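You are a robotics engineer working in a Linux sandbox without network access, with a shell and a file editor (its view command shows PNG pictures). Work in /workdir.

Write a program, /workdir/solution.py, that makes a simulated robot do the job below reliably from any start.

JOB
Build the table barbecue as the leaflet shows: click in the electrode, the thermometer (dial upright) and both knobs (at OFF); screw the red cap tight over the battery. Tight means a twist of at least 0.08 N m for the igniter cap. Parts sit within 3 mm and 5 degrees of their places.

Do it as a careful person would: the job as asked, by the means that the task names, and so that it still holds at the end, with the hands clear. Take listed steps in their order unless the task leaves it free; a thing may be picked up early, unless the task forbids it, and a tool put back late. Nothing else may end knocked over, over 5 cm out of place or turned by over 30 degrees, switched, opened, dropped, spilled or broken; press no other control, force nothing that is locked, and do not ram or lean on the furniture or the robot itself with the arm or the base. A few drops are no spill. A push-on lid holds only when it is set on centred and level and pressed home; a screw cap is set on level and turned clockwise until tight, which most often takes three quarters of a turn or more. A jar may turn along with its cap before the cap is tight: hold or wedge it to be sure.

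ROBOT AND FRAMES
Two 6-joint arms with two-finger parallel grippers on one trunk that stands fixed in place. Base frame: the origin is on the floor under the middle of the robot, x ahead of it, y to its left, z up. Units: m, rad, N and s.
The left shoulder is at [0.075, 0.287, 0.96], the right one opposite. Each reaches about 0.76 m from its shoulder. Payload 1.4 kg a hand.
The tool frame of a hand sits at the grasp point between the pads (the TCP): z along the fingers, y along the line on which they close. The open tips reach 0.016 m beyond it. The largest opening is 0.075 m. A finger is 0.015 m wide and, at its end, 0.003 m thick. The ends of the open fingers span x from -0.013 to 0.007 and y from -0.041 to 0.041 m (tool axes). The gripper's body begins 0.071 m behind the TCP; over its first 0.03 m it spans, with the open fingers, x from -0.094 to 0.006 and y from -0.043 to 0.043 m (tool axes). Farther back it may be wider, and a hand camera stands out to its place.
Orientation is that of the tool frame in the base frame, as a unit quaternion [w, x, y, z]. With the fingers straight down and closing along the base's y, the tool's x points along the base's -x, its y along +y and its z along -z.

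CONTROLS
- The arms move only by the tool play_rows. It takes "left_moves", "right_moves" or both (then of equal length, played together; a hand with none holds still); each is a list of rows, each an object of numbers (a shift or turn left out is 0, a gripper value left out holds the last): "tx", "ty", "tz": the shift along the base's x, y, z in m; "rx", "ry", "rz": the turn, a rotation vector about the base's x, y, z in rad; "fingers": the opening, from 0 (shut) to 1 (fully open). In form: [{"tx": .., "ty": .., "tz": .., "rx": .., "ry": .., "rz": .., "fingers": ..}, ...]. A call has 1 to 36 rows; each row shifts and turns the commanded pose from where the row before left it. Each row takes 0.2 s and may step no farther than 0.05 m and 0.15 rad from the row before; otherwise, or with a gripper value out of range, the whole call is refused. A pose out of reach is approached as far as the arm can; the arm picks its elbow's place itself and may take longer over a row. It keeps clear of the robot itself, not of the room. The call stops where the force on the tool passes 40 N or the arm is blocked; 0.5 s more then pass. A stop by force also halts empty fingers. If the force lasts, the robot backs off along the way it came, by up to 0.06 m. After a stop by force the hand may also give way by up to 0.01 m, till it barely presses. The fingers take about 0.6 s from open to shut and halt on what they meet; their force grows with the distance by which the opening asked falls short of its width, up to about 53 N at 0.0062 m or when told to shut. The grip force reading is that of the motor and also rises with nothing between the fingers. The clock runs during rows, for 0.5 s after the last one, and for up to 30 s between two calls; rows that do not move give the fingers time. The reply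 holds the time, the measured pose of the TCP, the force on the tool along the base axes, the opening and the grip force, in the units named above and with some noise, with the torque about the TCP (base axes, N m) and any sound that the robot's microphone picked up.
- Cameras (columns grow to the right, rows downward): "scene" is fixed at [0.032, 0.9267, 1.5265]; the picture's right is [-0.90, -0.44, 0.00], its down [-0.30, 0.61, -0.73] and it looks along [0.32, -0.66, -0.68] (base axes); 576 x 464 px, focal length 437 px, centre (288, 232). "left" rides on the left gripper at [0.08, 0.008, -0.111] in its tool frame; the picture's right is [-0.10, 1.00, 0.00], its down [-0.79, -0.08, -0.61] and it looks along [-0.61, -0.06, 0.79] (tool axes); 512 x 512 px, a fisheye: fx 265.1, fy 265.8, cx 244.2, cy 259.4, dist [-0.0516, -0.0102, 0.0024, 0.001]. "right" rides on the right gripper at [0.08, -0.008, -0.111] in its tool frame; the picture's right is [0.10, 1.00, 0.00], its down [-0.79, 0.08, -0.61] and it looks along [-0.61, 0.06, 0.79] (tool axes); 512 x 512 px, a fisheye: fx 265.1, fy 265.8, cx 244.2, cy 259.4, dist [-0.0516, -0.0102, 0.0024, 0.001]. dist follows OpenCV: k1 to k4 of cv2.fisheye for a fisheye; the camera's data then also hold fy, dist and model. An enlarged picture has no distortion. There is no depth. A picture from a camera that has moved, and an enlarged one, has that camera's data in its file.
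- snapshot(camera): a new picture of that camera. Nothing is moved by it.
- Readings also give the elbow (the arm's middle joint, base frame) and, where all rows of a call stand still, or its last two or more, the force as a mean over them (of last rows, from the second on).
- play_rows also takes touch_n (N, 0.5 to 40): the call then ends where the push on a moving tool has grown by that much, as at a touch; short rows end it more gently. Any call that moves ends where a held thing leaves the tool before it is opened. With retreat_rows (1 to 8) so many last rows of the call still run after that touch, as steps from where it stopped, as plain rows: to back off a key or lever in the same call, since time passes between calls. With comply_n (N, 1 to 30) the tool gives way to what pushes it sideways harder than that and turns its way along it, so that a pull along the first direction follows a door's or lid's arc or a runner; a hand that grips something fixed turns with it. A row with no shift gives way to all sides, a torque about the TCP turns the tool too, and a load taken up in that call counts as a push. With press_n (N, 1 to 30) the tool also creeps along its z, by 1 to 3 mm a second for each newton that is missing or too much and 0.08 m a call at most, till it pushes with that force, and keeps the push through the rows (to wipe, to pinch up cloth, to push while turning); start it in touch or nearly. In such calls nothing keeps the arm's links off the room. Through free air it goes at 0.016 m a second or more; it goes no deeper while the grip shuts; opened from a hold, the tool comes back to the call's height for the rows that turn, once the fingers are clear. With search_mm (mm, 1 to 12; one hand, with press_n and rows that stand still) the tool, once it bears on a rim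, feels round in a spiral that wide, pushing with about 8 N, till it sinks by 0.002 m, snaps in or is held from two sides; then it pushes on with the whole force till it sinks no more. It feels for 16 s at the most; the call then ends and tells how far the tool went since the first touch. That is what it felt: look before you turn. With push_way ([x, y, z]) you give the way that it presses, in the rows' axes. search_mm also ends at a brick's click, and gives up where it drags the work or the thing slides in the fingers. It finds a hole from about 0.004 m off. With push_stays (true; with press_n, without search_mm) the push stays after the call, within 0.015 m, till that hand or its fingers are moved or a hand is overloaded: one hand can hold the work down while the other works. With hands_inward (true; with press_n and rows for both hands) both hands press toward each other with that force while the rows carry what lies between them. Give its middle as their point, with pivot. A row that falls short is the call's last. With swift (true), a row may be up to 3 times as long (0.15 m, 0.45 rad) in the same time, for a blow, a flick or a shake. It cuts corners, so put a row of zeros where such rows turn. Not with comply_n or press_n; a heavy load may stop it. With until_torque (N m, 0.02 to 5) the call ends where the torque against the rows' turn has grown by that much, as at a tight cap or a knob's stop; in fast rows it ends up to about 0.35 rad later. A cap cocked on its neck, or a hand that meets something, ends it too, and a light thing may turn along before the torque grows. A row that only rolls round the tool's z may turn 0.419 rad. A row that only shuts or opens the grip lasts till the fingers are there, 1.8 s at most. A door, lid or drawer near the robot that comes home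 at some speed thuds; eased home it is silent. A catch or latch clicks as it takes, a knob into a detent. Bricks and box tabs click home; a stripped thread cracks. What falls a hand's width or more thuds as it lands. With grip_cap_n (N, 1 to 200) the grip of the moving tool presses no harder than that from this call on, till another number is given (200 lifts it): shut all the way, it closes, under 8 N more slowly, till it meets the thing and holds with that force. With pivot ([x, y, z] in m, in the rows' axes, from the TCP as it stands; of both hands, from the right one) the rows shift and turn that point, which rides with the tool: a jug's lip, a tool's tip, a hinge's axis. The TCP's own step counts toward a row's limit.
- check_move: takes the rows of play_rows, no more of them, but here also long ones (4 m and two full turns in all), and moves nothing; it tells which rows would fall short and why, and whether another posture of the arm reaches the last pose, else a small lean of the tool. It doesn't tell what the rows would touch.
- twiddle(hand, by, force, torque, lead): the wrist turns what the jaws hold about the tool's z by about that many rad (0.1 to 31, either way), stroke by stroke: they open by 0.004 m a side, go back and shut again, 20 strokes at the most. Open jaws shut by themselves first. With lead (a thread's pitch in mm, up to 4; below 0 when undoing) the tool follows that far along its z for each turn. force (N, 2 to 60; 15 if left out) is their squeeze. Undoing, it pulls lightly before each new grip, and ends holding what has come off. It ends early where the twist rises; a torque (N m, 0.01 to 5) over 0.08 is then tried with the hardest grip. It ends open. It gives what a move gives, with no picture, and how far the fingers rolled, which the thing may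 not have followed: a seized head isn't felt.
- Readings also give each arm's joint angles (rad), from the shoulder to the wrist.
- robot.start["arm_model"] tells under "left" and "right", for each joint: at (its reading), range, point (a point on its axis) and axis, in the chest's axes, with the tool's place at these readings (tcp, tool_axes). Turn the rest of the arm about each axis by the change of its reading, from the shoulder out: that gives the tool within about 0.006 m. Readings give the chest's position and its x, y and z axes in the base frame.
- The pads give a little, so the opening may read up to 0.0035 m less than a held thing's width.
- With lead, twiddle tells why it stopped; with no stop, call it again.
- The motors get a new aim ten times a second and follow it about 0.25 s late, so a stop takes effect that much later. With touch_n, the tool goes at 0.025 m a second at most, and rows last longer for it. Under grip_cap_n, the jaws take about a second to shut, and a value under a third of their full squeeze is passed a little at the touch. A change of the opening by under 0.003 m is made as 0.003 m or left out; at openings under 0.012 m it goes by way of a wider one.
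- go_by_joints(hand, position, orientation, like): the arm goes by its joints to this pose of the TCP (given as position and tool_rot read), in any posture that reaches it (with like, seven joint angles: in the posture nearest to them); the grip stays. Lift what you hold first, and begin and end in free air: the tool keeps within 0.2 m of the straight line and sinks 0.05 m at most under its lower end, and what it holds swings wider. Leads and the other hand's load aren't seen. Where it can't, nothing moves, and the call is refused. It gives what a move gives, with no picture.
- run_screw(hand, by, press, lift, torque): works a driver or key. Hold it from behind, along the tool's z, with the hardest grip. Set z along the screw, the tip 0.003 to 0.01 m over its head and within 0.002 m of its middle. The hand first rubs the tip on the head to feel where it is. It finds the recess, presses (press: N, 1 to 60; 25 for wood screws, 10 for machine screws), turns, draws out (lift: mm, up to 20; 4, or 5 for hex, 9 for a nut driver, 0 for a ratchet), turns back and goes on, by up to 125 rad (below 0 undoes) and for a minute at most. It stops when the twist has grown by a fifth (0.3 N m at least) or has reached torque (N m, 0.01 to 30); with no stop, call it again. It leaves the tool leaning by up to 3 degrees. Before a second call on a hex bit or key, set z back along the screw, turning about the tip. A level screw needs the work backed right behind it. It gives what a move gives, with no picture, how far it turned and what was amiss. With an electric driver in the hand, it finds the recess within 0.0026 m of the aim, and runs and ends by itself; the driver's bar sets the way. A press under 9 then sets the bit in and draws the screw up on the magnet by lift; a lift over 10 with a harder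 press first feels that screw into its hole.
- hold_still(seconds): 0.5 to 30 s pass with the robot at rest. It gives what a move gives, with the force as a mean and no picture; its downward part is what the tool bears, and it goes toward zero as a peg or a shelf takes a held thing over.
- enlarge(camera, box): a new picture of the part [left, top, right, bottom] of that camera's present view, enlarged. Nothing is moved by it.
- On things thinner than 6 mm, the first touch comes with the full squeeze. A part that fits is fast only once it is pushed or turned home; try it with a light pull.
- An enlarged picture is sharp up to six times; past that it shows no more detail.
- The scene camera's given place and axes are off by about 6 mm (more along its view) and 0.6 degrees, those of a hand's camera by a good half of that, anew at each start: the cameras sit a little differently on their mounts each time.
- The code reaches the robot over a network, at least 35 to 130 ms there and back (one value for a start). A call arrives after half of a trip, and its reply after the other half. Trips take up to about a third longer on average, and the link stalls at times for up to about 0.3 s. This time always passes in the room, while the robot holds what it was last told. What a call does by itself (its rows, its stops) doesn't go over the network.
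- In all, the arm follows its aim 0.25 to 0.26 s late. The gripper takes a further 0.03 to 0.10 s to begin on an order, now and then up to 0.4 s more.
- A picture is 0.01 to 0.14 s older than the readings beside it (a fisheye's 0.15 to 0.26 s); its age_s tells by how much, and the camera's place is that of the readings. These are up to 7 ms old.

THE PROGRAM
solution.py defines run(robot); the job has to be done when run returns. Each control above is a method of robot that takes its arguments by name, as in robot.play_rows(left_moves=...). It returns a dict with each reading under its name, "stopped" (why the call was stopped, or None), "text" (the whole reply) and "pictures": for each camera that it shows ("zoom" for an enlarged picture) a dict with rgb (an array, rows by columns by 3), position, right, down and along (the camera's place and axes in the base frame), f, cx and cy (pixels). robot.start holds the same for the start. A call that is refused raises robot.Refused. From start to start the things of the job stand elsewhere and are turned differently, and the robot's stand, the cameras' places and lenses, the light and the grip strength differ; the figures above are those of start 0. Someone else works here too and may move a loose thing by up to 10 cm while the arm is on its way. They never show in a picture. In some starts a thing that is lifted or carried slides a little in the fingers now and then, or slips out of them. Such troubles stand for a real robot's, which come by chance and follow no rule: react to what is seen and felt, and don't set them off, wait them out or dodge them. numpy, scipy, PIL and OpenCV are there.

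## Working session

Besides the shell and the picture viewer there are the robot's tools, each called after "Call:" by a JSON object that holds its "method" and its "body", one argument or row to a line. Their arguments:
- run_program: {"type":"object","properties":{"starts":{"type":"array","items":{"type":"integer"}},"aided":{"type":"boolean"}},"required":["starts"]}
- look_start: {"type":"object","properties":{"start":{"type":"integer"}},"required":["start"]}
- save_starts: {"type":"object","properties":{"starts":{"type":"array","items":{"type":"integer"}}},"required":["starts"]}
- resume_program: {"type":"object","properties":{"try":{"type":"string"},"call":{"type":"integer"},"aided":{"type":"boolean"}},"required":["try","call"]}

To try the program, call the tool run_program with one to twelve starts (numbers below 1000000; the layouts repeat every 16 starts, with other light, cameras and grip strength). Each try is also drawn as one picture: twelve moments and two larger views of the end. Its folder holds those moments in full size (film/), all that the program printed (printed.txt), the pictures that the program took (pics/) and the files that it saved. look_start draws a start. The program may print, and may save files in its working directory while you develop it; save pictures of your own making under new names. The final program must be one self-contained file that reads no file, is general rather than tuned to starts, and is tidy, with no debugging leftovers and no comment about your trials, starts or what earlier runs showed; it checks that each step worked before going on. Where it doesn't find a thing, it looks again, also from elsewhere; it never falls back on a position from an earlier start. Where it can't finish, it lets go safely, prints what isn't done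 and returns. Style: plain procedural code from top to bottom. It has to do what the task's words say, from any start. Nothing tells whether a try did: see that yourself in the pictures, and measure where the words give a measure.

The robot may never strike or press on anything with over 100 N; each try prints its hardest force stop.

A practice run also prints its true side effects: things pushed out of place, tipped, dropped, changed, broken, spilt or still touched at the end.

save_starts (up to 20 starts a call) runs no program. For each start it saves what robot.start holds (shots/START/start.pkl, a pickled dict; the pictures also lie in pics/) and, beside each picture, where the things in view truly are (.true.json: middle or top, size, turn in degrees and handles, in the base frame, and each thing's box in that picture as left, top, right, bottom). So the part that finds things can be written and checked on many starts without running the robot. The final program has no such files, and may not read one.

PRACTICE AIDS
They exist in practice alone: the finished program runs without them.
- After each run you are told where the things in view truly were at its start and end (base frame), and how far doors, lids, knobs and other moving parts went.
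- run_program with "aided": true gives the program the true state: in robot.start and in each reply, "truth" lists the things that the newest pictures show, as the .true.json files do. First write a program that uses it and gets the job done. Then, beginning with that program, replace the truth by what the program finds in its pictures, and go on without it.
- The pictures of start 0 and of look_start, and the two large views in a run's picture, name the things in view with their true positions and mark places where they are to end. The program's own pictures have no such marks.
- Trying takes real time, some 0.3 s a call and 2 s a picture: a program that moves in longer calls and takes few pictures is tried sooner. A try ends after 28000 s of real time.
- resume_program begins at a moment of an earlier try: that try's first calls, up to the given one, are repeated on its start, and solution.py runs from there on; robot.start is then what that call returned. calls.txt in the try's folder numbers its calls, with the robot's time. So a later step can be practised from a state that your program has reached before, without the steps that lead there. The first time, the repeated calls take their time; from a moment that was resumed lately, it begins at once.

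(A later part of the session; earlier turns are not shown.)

```bash
cd /workdir; cat > lg <<'E'
#!/bin/bash
# lg RUN [from] [to] : condensed log
f=$(ls -d /workdir/runs/$1*|head -1)/log.txt
awk -v a=${2:-0} -v b=${3:-99999} '($1+0>=a && $1+0<=b) || $1 !~ /^[0-9]+$/' $f | sed 's/  */ /g; s/\[ /[/g; s/ \]/]/g' | cut -c1-${W:-150}
E
chmod +x lg; ./lg 024 20 | grep -v "see .* True\|TRAVEL\|LOOK_AT\|\. play.*g [0-9.]* $"
```

```text
 20 50 fingers right 0.5031829459432597
 22 52 see hood 22 W False 0.40 108 0.0 0.0 0.0 |0.0 -0.0 -0.0
 22 52 fingers right 0.6034897637590207
 22 52 left [0.3 -0.4 0.2 1.6 1.2 -2. -0.1 0. -0.] -5.7 0.1 5.9 |-0.1 0.6 -0.0
 22 52 right [-0.3 0. -0.2 -4. -0. 2. 0.1 -0. 0.] 3.8 -2.6 0.4 |-0.3 0.7 0.1
 22 52 SAVE survey real 29
 22 52 TAKE electrode left cost 0.0
 30 69 > tip [-2.6 1.2 -3.1] rot [0.2 0.4 0.2] z 790.4 F [1.4 -2.2 -1.2] 
 31 70 > tip [-1. -0.3 0.7] rot [-0. 0.2 0.2] z 794.2 F [-0.5 1.1 -0.9] 
 31 70 home 2.9 -> 1.1 -1.0 -0.3 0.7 |-0.0 0.2 0.2
 34 73 > tip [-0.5 0. 0.2] rot [0.1 -0.2 -0.5] z 775.6 F [-0.6 1.1 0.5] 
 34 73 home 3.9 -> 0.5 -0.5 0.0 0.2 |0.1 -0.2 -0.5
 35 75 > tip [-0.1 0.4 0.7] rot [0.1 -0.1 -0.3] z 770.2 F [-0.5 0.7 1.6] 
 36 77 > tip [-0. -0.6 0.4] rot [0. -0.2 -0.3] z 763.8 F [-1. -0.1 0.9] 
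 36 77 home 0.6 -> 0.6 -0.0 -0.6 0.4 |0.0 -0.2 -0.3
 41 82 held -0.5 -0.1 -0.8 |0.5 -0.3 -0.5
 41 82 SAVE took electrode real 43
 41 82 PUT_IN electrode
 46 90 SEAT electrode believed 0.2 2.4 93.7 |0.1 -0.5 0.4 true [0.2 2.8 92.2] tilt 0 yaw -1
 49 94 SEAT electrode believed 2.4 -1.5 13.0 |0.3 -0.4 0.2 true [2.1 -1. 13.2] tilt 1 yaw -2
 50 96 > tip [-2.3 -0.6 -1.5] rot [-0.3 0. 0.1] z 814.2 F [-1. -0.4 0.9] 
 51 97 > tip [-0.4 -0.4 -0.7] rot [-0.3 0. -0.] z 815.1 F [-1.9 0.1 0.9] 
 52 98 > tip [0.9 -0.1 0.5] rot [-0.3 -0.2 0.1] z 816.2 F [-1.8 0.4 0.1] 
 53 99 > tip [0.8 -0.3 0.6] rot [-0.3 -0.2 0.1] z 816.3 F [-0.2 0.5 0.3] 
 54 100 > tip [-1.7 0.1 -0.4] rot [-0.3 0.1 0.1] z 815.4 F [2. 0.4 -0.3] 
 55 101 > tip [-1.7 0.4 -0.7] rot [-0.3 0.1 0.1] z 815.1 F [-0.9 -0.4 -0.8] 
 55 101 home 2.9 -> 1.7 -1.6 0.5 -0.7 |-0.3 0.1 0.1
 57 101 SEAT electrode believed 1.2 0.0 13.2 |-0.1 -0.5 0.3 true [1.3 -0.1 13.2] tilt 0 yaw -2
 58 103 > tip [-0. -0.7 0.6] rot [-0.2 -0.2 0.2] z 816.5 F [-1.2 -0.1 -0.6] 
 59 104 > tip [0.2 1. 0.3] rot [-0. 0. 0.2] z 816.2 F [-1.3 -0.1 0.7] 
 60 105 > tip [0.2 0. 0.5] rot [0.1 -0.1 0.2] z 816.3 F [-0.2 0.2 1.1] 
 60 105 home 1.3 -> 0.3 0.2 -0.0 0.5 |0.1 -0.1 0.2
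 62 105 SEAT electrode believed 0.2 1.6 14.1 |0.1 -0.0 0.4 true [0.2 1.8 14.2] tilt 0 yaw -2
 63 106 > tip [-2. -0.1 -0.5] rot [0. 0.2 0.5] z 815.4 F [2.1 -0.3 -1.1] 
 64 107 > tip [0. 0.3 0.1] rot [0.1 0. 0.3] z 816.0 F [-0.2 0. 0.5] 
 64 107 home 1.6 -> 0.3 0.0 0.3 0.1 |0.1 0.0 0.3
 65 109 > tip [0.2 0.8 0.2] rot [-0. -0.1 0.] z 813.0 F [0.3 0. 0.1] 
 66 110 > tip [0.1 0. 0.5] rot [0.1 -0.3 -0.1] z 810.1 F [-0.7 0.7 0.8] 
 67 112 > tip [-0.8 -0.1 -0.7] rot [0.2 0.3 -0.1] z 805.8 F [-3. -0.1 1.] 
 68 113 > tip [-0.8 -0. 0.6] rot [0.2 0.4 -0.1] z 803.8 F [-0.3 0.4 1.8] 
 69 115 > stopped in row 4 (left hand): the force tip [-1. 0.6 3.7] rot [0.4 0.4 -0.1] z 803.8 F [0.2 -0.5 2.8] 
 71 115 SEAT electrode believed -0.7 0.3 2.4 |-0.4 0.4 0.6 true [-1. 0.8 2.2] tilt 1 yaw -3
 72 119 . play l 15 {'press_n': 20, 'push_way': [0, 0, -1]} [439. 309.6 801.9] F [-2.6 -2.8 18.5] g 0.0114 {'heard': 'snap'}
 74 119 SEAT electrode believed 0.4 -0.4 0.1 |-0.2 -0.3 1.8 true [-0.7 -0.2 1.2] tilt 0 yaw -3
 74 119 LET_GO electrode
 79 126 SEAT electrode believed -0.8 -0.2 1.9 |0.1 0.1 1.4 true [-0.7 -0.2 1.2] tilt 0 yaw -3
 79 126 SAVE put electrode real 75
 79 126 TAKE cup left cost 0.5
 85 135 > tip [-0.1 0.2 -0.1] rot [0.2 -0.4 0.] z 793.7 F [-1.6 1.1 1.] 
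 85 135 home 2.9 -> 0.2 -0.1 0.1 -0.1 |0.2 -0.4 0.0
 88 138 > tip [-0.3 -0.3 -0.5] rot [0.1 0.1 -0.1] z 775.3 F [1.7 -1.1 -0.7] 
 88 138 home 1.2 -> 0.5 -0.3 -0.3 -0.5 |0.1 0.1 -0.1
 89 140 > tip [0.6 0.2 1.] rot [-0.1 -0.1 0.1] z 770.5 F [0.2 -1. -0.2] 
 90 142 > tip [0. 0.4 -0.9] rot [-0. 0.1 0.1] z 762.9 F [-1.3 1.1 0.9] 
 90 142 home 0.5 -> 0.5 0.1 0.4 -0.8 |-0.0 0.1 0.1
 95 148 held 2.6 0.1 -1.6 |-0.2 0.4 -0.3
 95 148 SAVE took cup real 85
 95 148 PUT_IN cup
 99 154 SEAT cup believed -2.0 3.1 101.6 |0.7 0.2 0.1 true [-2.9 4.3 101.5] tilt 0 yaw 0
 101 159 SEAT cup believed 0.4 2.8 14.1 |1.7 -1.0 -0.1 true [-0.8 2.4 14.5] tilt 0 yaw 0
 102 161 > tip [-0.6 -0.7 -1.1] rot [-0.5 -0.3 0.1] z 802.7 F [-1.1 0.8 -0.6] 
 103 162 > tip [-1. -0.7 -0.2] rot [-0.2 0.2 0.] z 803.9 F [-3.9 0.3 -0.1] 
 104 163 > tip [-0.5 0.4 -0.5] rot [-0.2 0.1 0.3] z 803.5 F [-2. 0.7 -1.] 
 104 163 home 3.1 -> 0.8 -0.4 0.4 -0.5 |-0.2 0.1 0.3
 105 163 SEAT cup believed 0.8 1.1 11.7 |0.0 -0.5 0.2 true [0.3 0.5 11.5] tilt 0 yaw 1
 106 164 > tip [0.3 0.1 0.1] rot [0. 0.1 -0.1] z 804.2 F [-0.4 -0.3 -1.] 
 106 164 home 1.4 -> 0.3 0.3 0.1 0.1 |0.0 0.1 -0.1
 107 164 SEAT cup believed -0.6 0.3 11.7 |-0.1 0.0 0.1 true [-1.7 0.4 11.5] tilt 0 yaw 1
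 108 166 > tip [-0.7 -0.3 -0.] rot [0.3 0. -0.2] z 801.1 F [0.3 0. 0.4] 
 109 167 > tip [-0.2 -0. 1.5] rot [0.3 -0.2 -0.1] z 799.8 F [-0.1 0.2 0.8] 
 110 169 > tip [-0.4 -0.2 -1.5] rot [0.3 -0. -0.1] z 794.0 F [1. 0.5 0.5] 
 111 170 > tip [-0.3 0.2 -0.3] rot [0.3 -0. -0.1] z 792.4 F [-2.5 0.1 0.3] 
 112 171 > tip [0.1 -0.5 1.6] rot [0.3 0. -0.2] z 791.6 F [-1.9 0.3 2.4] 
 113 173 > stopped in row 5 (left hand): the force tip [-0.4 -0. 3.2] rot [0.3 0. -0.1] z 790.4 F [-0.3 -0.2 3.4] 
 114 173 SEAT cup believed 0.0 1.4 -0.6 |1.1 0.2 0.2 true [-0.7 0.4 0.5] tilt 0 yaw 0
 114 173 LET_GO cup
 119 181 SEAT cup believed 0.3 -0.2 -0.2 |0.7 -1.0 -0.3 true [-0.7 0.4 0.5] tilt 0 yaw 0
 119 181 SAVE put cup real 105
 119 181 TAKE burner 1 right cost 3.4
 127 196 > tip [0.7 1. 2.2] rot [0.3 -0.3 0.3] z 790.2 F [-1.8 -0.3 0.4] 
 127 196 home 2.6 -> 1.5 0.7 1.0 2.2 |0.3 -0.3 0.3
 129 198 home 0.7 -> 0.7 0.6 0.3 0.1 |0.1 0.1 -0.3
 130 200 > tip [0.5 -0.3 -0.8] rot [0. 0.3 -0.4] z 763.4 F [-2.2 0.1 0.2] 
 131 202 > tip [0.1 -0.3 0.3] rot [0. 0.3 -0.4] z 758.5 F [0. 0.2 1.] 
 131 202 home 0.3 -> 0.3 0.2 -0.3 0.3 |0.0 0.3 -0.4
 136 207 held -0.4 0.2 -0.1 |0.7 0.1 -0.2
 136 207 SAVE took burner 1 real 120
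 136 207 SET_DOWN burner 1 table [315. 5. -0.]
 142 218 home 1.7 -> 1.7 -0.7 -1.4 0.6 |-0.4 -0.0 -0.1
 143 220 . play r 15 {'touch_n': 3} [316.5 -9.6 758.2] F [0.7 0.6 -0.4] g 0.019 {'stopped': 'stopped in row 8 (right hand): the force on the tool chan
 143 220 LET_GO burner 1
 147 225 SAVE down burner 1 real 131
 147 225 TAKE burner 1 left cost 0.8
 154 240 home 1.9 -> 1.9 1.5 -1.0 1.4 |-0.2 0.2 -0.2
 157 243 > tip [-0.8 1.2 -0.7] rot [0. -0.2 0.2] z 769.5 F [-0.5 2.3 0.7] 
 158 244 > tip [-0. 0.5 -0.9] rot [0. -0.2 0.2] z 769.3 F [-1.4 1.9 -0.1] 
 158 244 home 1.9 -> 0.6 -0.1 0.5 -0.9 |0.0 -0.2 0.2
 159 246 > tip [1.1 -1.9 1.4] rot [-0.2 0. 0.2] z 765.2 F [-0.7 0.9 1.4] 
 160 248 > tip [-0.2 0. 0.1] rot [-0.2 0. 0.2] z 758.3 F [-0.2 -0.3 1.2] 
 160 248 home 0.2 -> 0.2 -0.2 0.1 0.1 |-0.2 0.0 0.2
 165 252 held -0.6 -0.0 -1.3 |0.3 -0.9 0.0
 165 252 SAVE took burner 1 real 143
 165 252 PUT_IN burner 1
 169 259 SEAT burner 1 believed -0.5 1.0 90.7 |0.1 -0.1 0.4 true [-1.6 1.6 91.] tilt 0 yaw 0
 171 263 SEAT burner 1 believed 0.3 1.3 14.3 |0.7 0.2 -0.3 true [-0.6 1.7 15.] tilt 0 yaw 0
 172 264 > tip [0.1 1.6 -0.6] rot [0.3 -0. -0.1] z 812.1 F [-3.3 1. 0.1] 
 173 265 > tip [0.2 -0.3 0.9] rot [0.2 0.1 -0.5] z 813.6 F [-0.7 0.2 -0.8] 
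 174 266 > tip [-0.6 -0.6 -0.3] rot [0.2 0.1 -0.4] z 812.4 F [0.7 0. 0.5] 
 175 268 > tip [-0.2 -1. -0.7] rot [0.2 -0. -0.1] z 812.0 F [0.5 0.9 0.5] 
 176 268 > tip [0. 0.8 -0.4] rot [0.2 0.1 0.1] z 812.3 F [1.4 -1.1 -1.] 
 177 270 > tip [-0.4 -0.6 -0.5] rot [0.2 -0. -0.] z 812.2 F [2.7 0. -1.6] 
 177 270 home 1.5 -> 0.8 -0.4 -0.6 -0.5 |0.2 -0.0 -0.0
 178 270 SEAT burner 1 believed 0.7 0.0 13.1 |0.1 0.5 -0.1 true [-0.5 -0.3 12.] tilt 0 yaw 0
 179 271 > tip [-0.3 0.3 -0.] rot [0. -0.2 0.3] z 808.9 F [-2.4 -0.2 0.9] 
 180 274 > tip [0.7 -0.3 0.7] rot [-0.1 -0.1 -0.2] z 806.6 F [0.4 -1.5 -0.9] 
 181 275 > tip [0.8 0.4 -0.8] rot [-0.1 0.1 -0.2] z 802.1 F [-3.2 0.1 -1.4] 
 182 276 > tip [-0.4 -0.1 0.7] rot [0. -0.1 -0.3] z 800.6 F [1. 0.5 0.1] 
 183 278 > tip [-0.6 0.7 1.2] rot [0. -0.1 -0.3] z 798.0 F [-0.3 0.4 2.6] 
 184 279 > stopped in row 3 (left hand): the force tip [-0.5 0.5 3.7] rot [0.2 0.3 -0.2] z 797.6 F [1.7 -0.9 3.3] 
 185 279 SEAT burner 1 believed 0.0 -1.2 0.3 |0.7 -0.0 0.2 true [-0.5 -0.3 1.] tilt 0 yaw 0
 185 279 LET_GO burner 1
 190 286 SEAT burner 1 believed 0.3 -1.0 -0.2 |1.3 0.2 -0.2 true [-0.5 -0.3 1.] tilt 0 yaw 0
 190 286 SAVE put burner 1 real 164
 190 286 TAKE burner 2 right cost 4.2
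 193 296 . play r 8 [480.9 -332. 807.7] F [-3.2 1.6 -1.3] g 0.034 {'stopped': 'stopped in row 8 (right hand): the arm was blocked; the commanded pose 
 193 296 TROUBLE travel the arm met something on its way
 193 296 TROUBLE take the arm met something on its way
 193 296 Traceback (most recent call last):
 File "<string>", line 103, in dev_run
 File "solution.py", line 5, in job
 for n,seat in zip(things(k),SEATS[k]['seats']): fit_part(n,[seat])
 ~~~~~~~~^^^^^^^^^^
 File "/workdir/src/k_handle.py", line 201, in fit_part
 take(name, plan)
 ~~~~^^^^^^^^^^^^
 File "<string>", line 27, in w
 File "/workdir/src/k_handle.py", line 46, in take
 travel(hand, approach()[2], gap=gap)
 ~~~~~~^^^^^^^^^^^^^^^^^^^^^^^^^^^^^^
 File "<string>", line 27, in w
 File "/workdir/src/g_motion.py", line 214, in travel
 raise Trouble("the arm met something on its way")
<run_path>.Trouble: the arm met something on its way
```

```bash
cd /workdir && wc -l src/*.py dev/*.py && cat solution.py && cat dev/rt.py
```

```text
   108 src/a_base.py
   109 src/b_mesh.py
   220 src/c_models.py
   199 src/d_fit.py
    81 src/e_arm.py
   219 src/f_world.py
   218 src/g_motion.py
    84 src/h_sight.py
   142 src/j_plan.py
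   207 src/k_handle.py
    25 dev/ba0.py
    29 dev/cal.py
    72 dev/core.py
    40 dev/fake.py
    70 dev/k0.py
   105 dev/models.py
   106 dev/rt.py
     8 dev/show.py
    12 dev/t1.py
    23 dev/t10.py
     7 dev/t11.py
    20 dev/t12.py
    27 dev/t13.py
     5 dev/t14.py
    13 dev/t15.py
     5 dev/t16.py
     8 dev/t17.py
    21 dev/t18.py
     6 dev/t19.py
    18 dev/t2.py
    19 dev/t20.py
    20 dev/t21.py
    19 dev/t22.py
    10 dev/t23.py
     6 dev/t24.py
    11 dev/t25.py
    24 dev/t3.py
    33 dev/t4.py
     3 dev/t5.py
    34 dev/t6.py
    26 dev/t7.py
    22 dev/t8.py
    17 dev/t9.py
    20 dev/truth.py
    18 dev/xs.py
    20 dev/xs2.py
  2509 total
exec(open('/workdir/dev/rt.py').read())
def job(robot):
    aided_start(robot,layout())
    for k in ('electrode','cup','burner','tent','grate'):
        for n,seat in zip(things(k),SEATS[k]['seats']): fit_part(n,[seat])
def run(robot): dev_run(robot,job)
import glob,pickle,time,sys,json,traceback,os
for _f in sorted(glob.glob('/workdir/src/[a-z]_*.py')): exec(compile(open(_f).read(),_f,'exec'))
exec(open('/workdir/dev/truth.py').read())
np.set_printoptions(precision=1,suppress=True,linewidth=170)
DEV=dict(calls=0,t=0,truth={},depth=0,pic=0,t0=time.time(),seat=None)
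def log(*a):
    with open('log.txt','a') as f: print(f"{DEV['calls']:4d} {DEV['t']:5.0f}"+' '*DEV['depth'],*a,file=f)
def fmt(s): return ' '.join(f'{v:.1f}' for v in s[:3]/MM)+' |'+' '.join(f'{v:.1f}' for v in s[3:]/DEG)
class Proxy:
    def __init__(s,r): s.r=r;s.start=r.start;s.Refused=r.Refused
    def __getattr__(s,n):
        def f(**k):
            rep=getattr(s.r,n)(**k);DEV['calls']+=1;DEV['t']=rep.get('time_s',DEV['t']);DEV['last']=rep
            if rep.get('truth'): DEV['truth']=rep['truth']
            if n not in('snapshot','enlarge'):
                h=k.get('hand') or ('left' if 'left_moves' in k else 'right');ex={a:b for a,b in k.items() if 'moves' not in a}
                odd={a:b for a,b in rep.items() if not a.startswith(('left_','right_','chest','stops so','stopped in','hardest')) and 'joints allow' not in a and a not in('text','pictures','time_s','truth') and b}
                DEV['odd']={a:str(b)[:70] for a,b in odd.items() if a!='stopped'};odd={a:str(b)[:90] for a,b in odd.items()}
                if not DEV.get('quiet'): log('.',n[:4],h[0],len(k.get(h+'_moves',[])),ex or '',np.array(rep[h+'_position'])*1000,'F',np.round(rep.get(h+'_mean force',rep[h+'_force']),1),'g',rep[h+'_finger_gap'],odd or '')
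            return rep
        return f
def traced(name,show=lambda *a,**k:'',after=None):
    g=globals();f=g[name]
    def w(*a,**k):
        log(name.upper(),show(*a,**k));DEV['depth']+=1
        try:
            r=f(*a,**k)
            if after: after(r,*a,**k)
            return r
        except Trouble as e: log('TROUBLE',name,e);raise
        finally: DEV['depth']-=1
    g[name]=w
_picture=picture
def flush_picture():
    l=DEV.pop('lens',None)
    if l is None: return
    os.makedirs('ov',exist_ok=True);C=l['C']
    im=l['rgb'].copy();sc=1.5 if 'dist' in l else 1.0
    im=cv2.resize(im,None,fx=sc,fy=sc,interpolation=cv2.INTER_CUBIC)
    for u,col in l['marks']:
        u=(u*sc).astype(int);im[u[:,1],u[:,0]]=col
    if 'dist' in l: im=im[30:560,40:710]
    cv2.imwrite(f"ov/{l['n']:04d}.png",im[...,::-1])
    pickle.dump(l['state'],open(f"ov/{l['n']:04d}.pkl",'wb'))
def state(): return pickle.dumps(dict(NODES=NODES,ARMS={h:{k:(v if k!='lens' else {a:b for a,b in v.items() if a not in('rgb','tones')}) for k,v in a.items()} for h,a in ARMS.items()},BELIEF=BELIEF,RIG={k:v for k,v in RIG.items() if k not in('robot','views')}))
def picture(hand,around=None):
    flush_picture();l=_picture(hand,around);l['n']=DEV['calls']
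    DEV['lens']=dict(l,C=where(hand+' camera'),marks=[],state=(dict(l),state()));return l
_sight=sight
def sight(*a,**k):
    DEV['fit']=r=_sight(*a,**k);return r
_observe=observe
def observe(name,lens,*a,**k):
    cam=lens['hand']+' camera';before=inverse(where(cam))@where(name);r=_observe(name,lens,*a,**k);f=DEV['fit'];C=where(cam)
    if r is not None:
        log('see',name,lens.get('n'),'W' if 'dist' in lens else 'Z',r,f"{f['score']:.2f} {f['count']}",fmt(step_to(C@before,where(name))))
        if DEV.get('lens',{}).get('n')==lens.get('n'):
            B=inverse(C);e=edge_points(lens,kind_of(name)['mesh'],B@where(name),[(m,B@S) for m,S in in_the_way(name)],3)
            DEV['lens']['marks'].append((e['pixel'],(255,0,0) if not r else (255,255,0) if name in('firebox',) else (255,0,255)))
    return r
def true_rel(name,host):
    T={}
    for n in(name,host):
        c=[t for t in DEV['truth'] if truth_kind(t)==NODES[n]['kind']]
        if not c: return None
        T[n]=min((truth_pose(t) for t in c),key=lambda A:norm(A[:3,3]-(inverse(where('table'))@where(n))[:3,3]))
    return inverse(T[host])@T[name]
def tell(name,seat):
    T=true_rel(name,host_of(name))
    log('SEAT',name,'believed',fmt(seat_error(name,seat)),' true','' if T is None else f"{(T[:3,3]-seat[:3,3])/MM} tilt {tilt_of(T)/DEG:.0f} yaw {wrap(yaw_of(T)-yaw_of(seat))/DEG:.0f}")
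def save(tag):
    flush_picture();os.makedirs('st',exist_ok=True);open(f"st/{DEV['calls']}.pkl",'wb').write(state());log('SAVE',tag,f"real {time.time()-DEV['t0']:.0f}")
def restore(path):
    d=pickle.load(open(path,'rb'))
    for k,v in d.items(): globals()[k].update(v)
    DEV['calls']=int(os.path.basename(path)[:-4])
traced('travel',lambda h,T,*a,**k:f'{h} {np.round(T[:3,3]*1000)} tilt {180-tilt_of(T)/DEG:.0f}')
traced('take',lambda n,p:f"{n} {p['hand']} cost {p['cost']:.1f}",lambda r,n,p:(log('held',fmt(step_to(inverse(p['tool']),NODES[n]['T']))),save('took '+n)))
traced('set_down',lambda n,h,s:f'{n} {h} {s[:3,3]*1000}',lambda r,n,*a:save('down '+n))
traced('put_in',lambda n,s:n,lambda r,n,s:(tell(n,s),save('put '+n)))
traced('look_at_seat',lambda n,s:'',lambda r,n,s:tell(n,s))
traced('let_go',lambda n,*a:n)
_home=home_in
def home_in(hand,aim,points,*a,**k):
    b=miss_of(hand,aim,points);DEV['depth']+=2;r=_home(hand,aim,points,*a,**k);DEV['depth']-=2;log(f'home {b/MM:.1f} -> {miss_of(hand,aim,points)/MM:.1f}',fmt(step_to(aim,where(hand))));return r
_correct=correct
def correct(hand,aim,points,*a,**k):
    DEV['quiet']=True;r=_correct(hand,aim,points,*a,**k);DEV['quiet']=False
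    log('  >',r and r[:40] or '','tip',(carry(where(hand),points)-carry(aim,points)).mean(0)/MM,'rot',step_to(aim,where(hand))[3:]/DEG,'z %.1f'%(where(hand)[2,3]/MM),'F',ARMS[hand]['force'],DEV['odd'] or '');return r
def aided_start(robot,s):
    begin_belief(robot.start);enter_truth(all_truth(s),s,2)
    for h in HANDS: log('fingers',h,find_own_fingers(h,dict(ARMS[h]['lens'],hand=h)))
    for i,(h,x,y,turn) in enumerate([('left',-.24,0,0),('left',-.37,-.13,-.4),('left',-.36,.28,0),('left',-.22,-.02,-.9),('right',-.25,-.05,.3),('right',-.36,-.2,0),('right',-.17,-.26,0)]):
        travel(h,view_of(h,carry(where('stand'),np.array([x,y,.03])),turn));l=picture(h)
        observe('firebox',l,1,16 if i in(0,4) else 1)
        for k in('grate','hood','cap','knob','cup','tent'):
            for n in things(k): observe(n,l)
        log('fingers',h,find_own_fingers(h,l))
    for h in HANDS: log(h,ARMS[h]['errors'][:9]/DEG,fmt(step_to(ARMS[h]['mount'],NODES[h+' camera']['T'])))
    save('survey')
def dev_run(robot,job):
    RIG['robot']=Proxy(robot);describe_kinds()
    try: job(RIG['robot'])
    except Exception: log(traceback.format_exc());print(traceback.format_exc()[-150:])
    finally: flush_picture()
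def layout(): return int(os.getcwd().split('start')[-1].split('_')[0])%16
```

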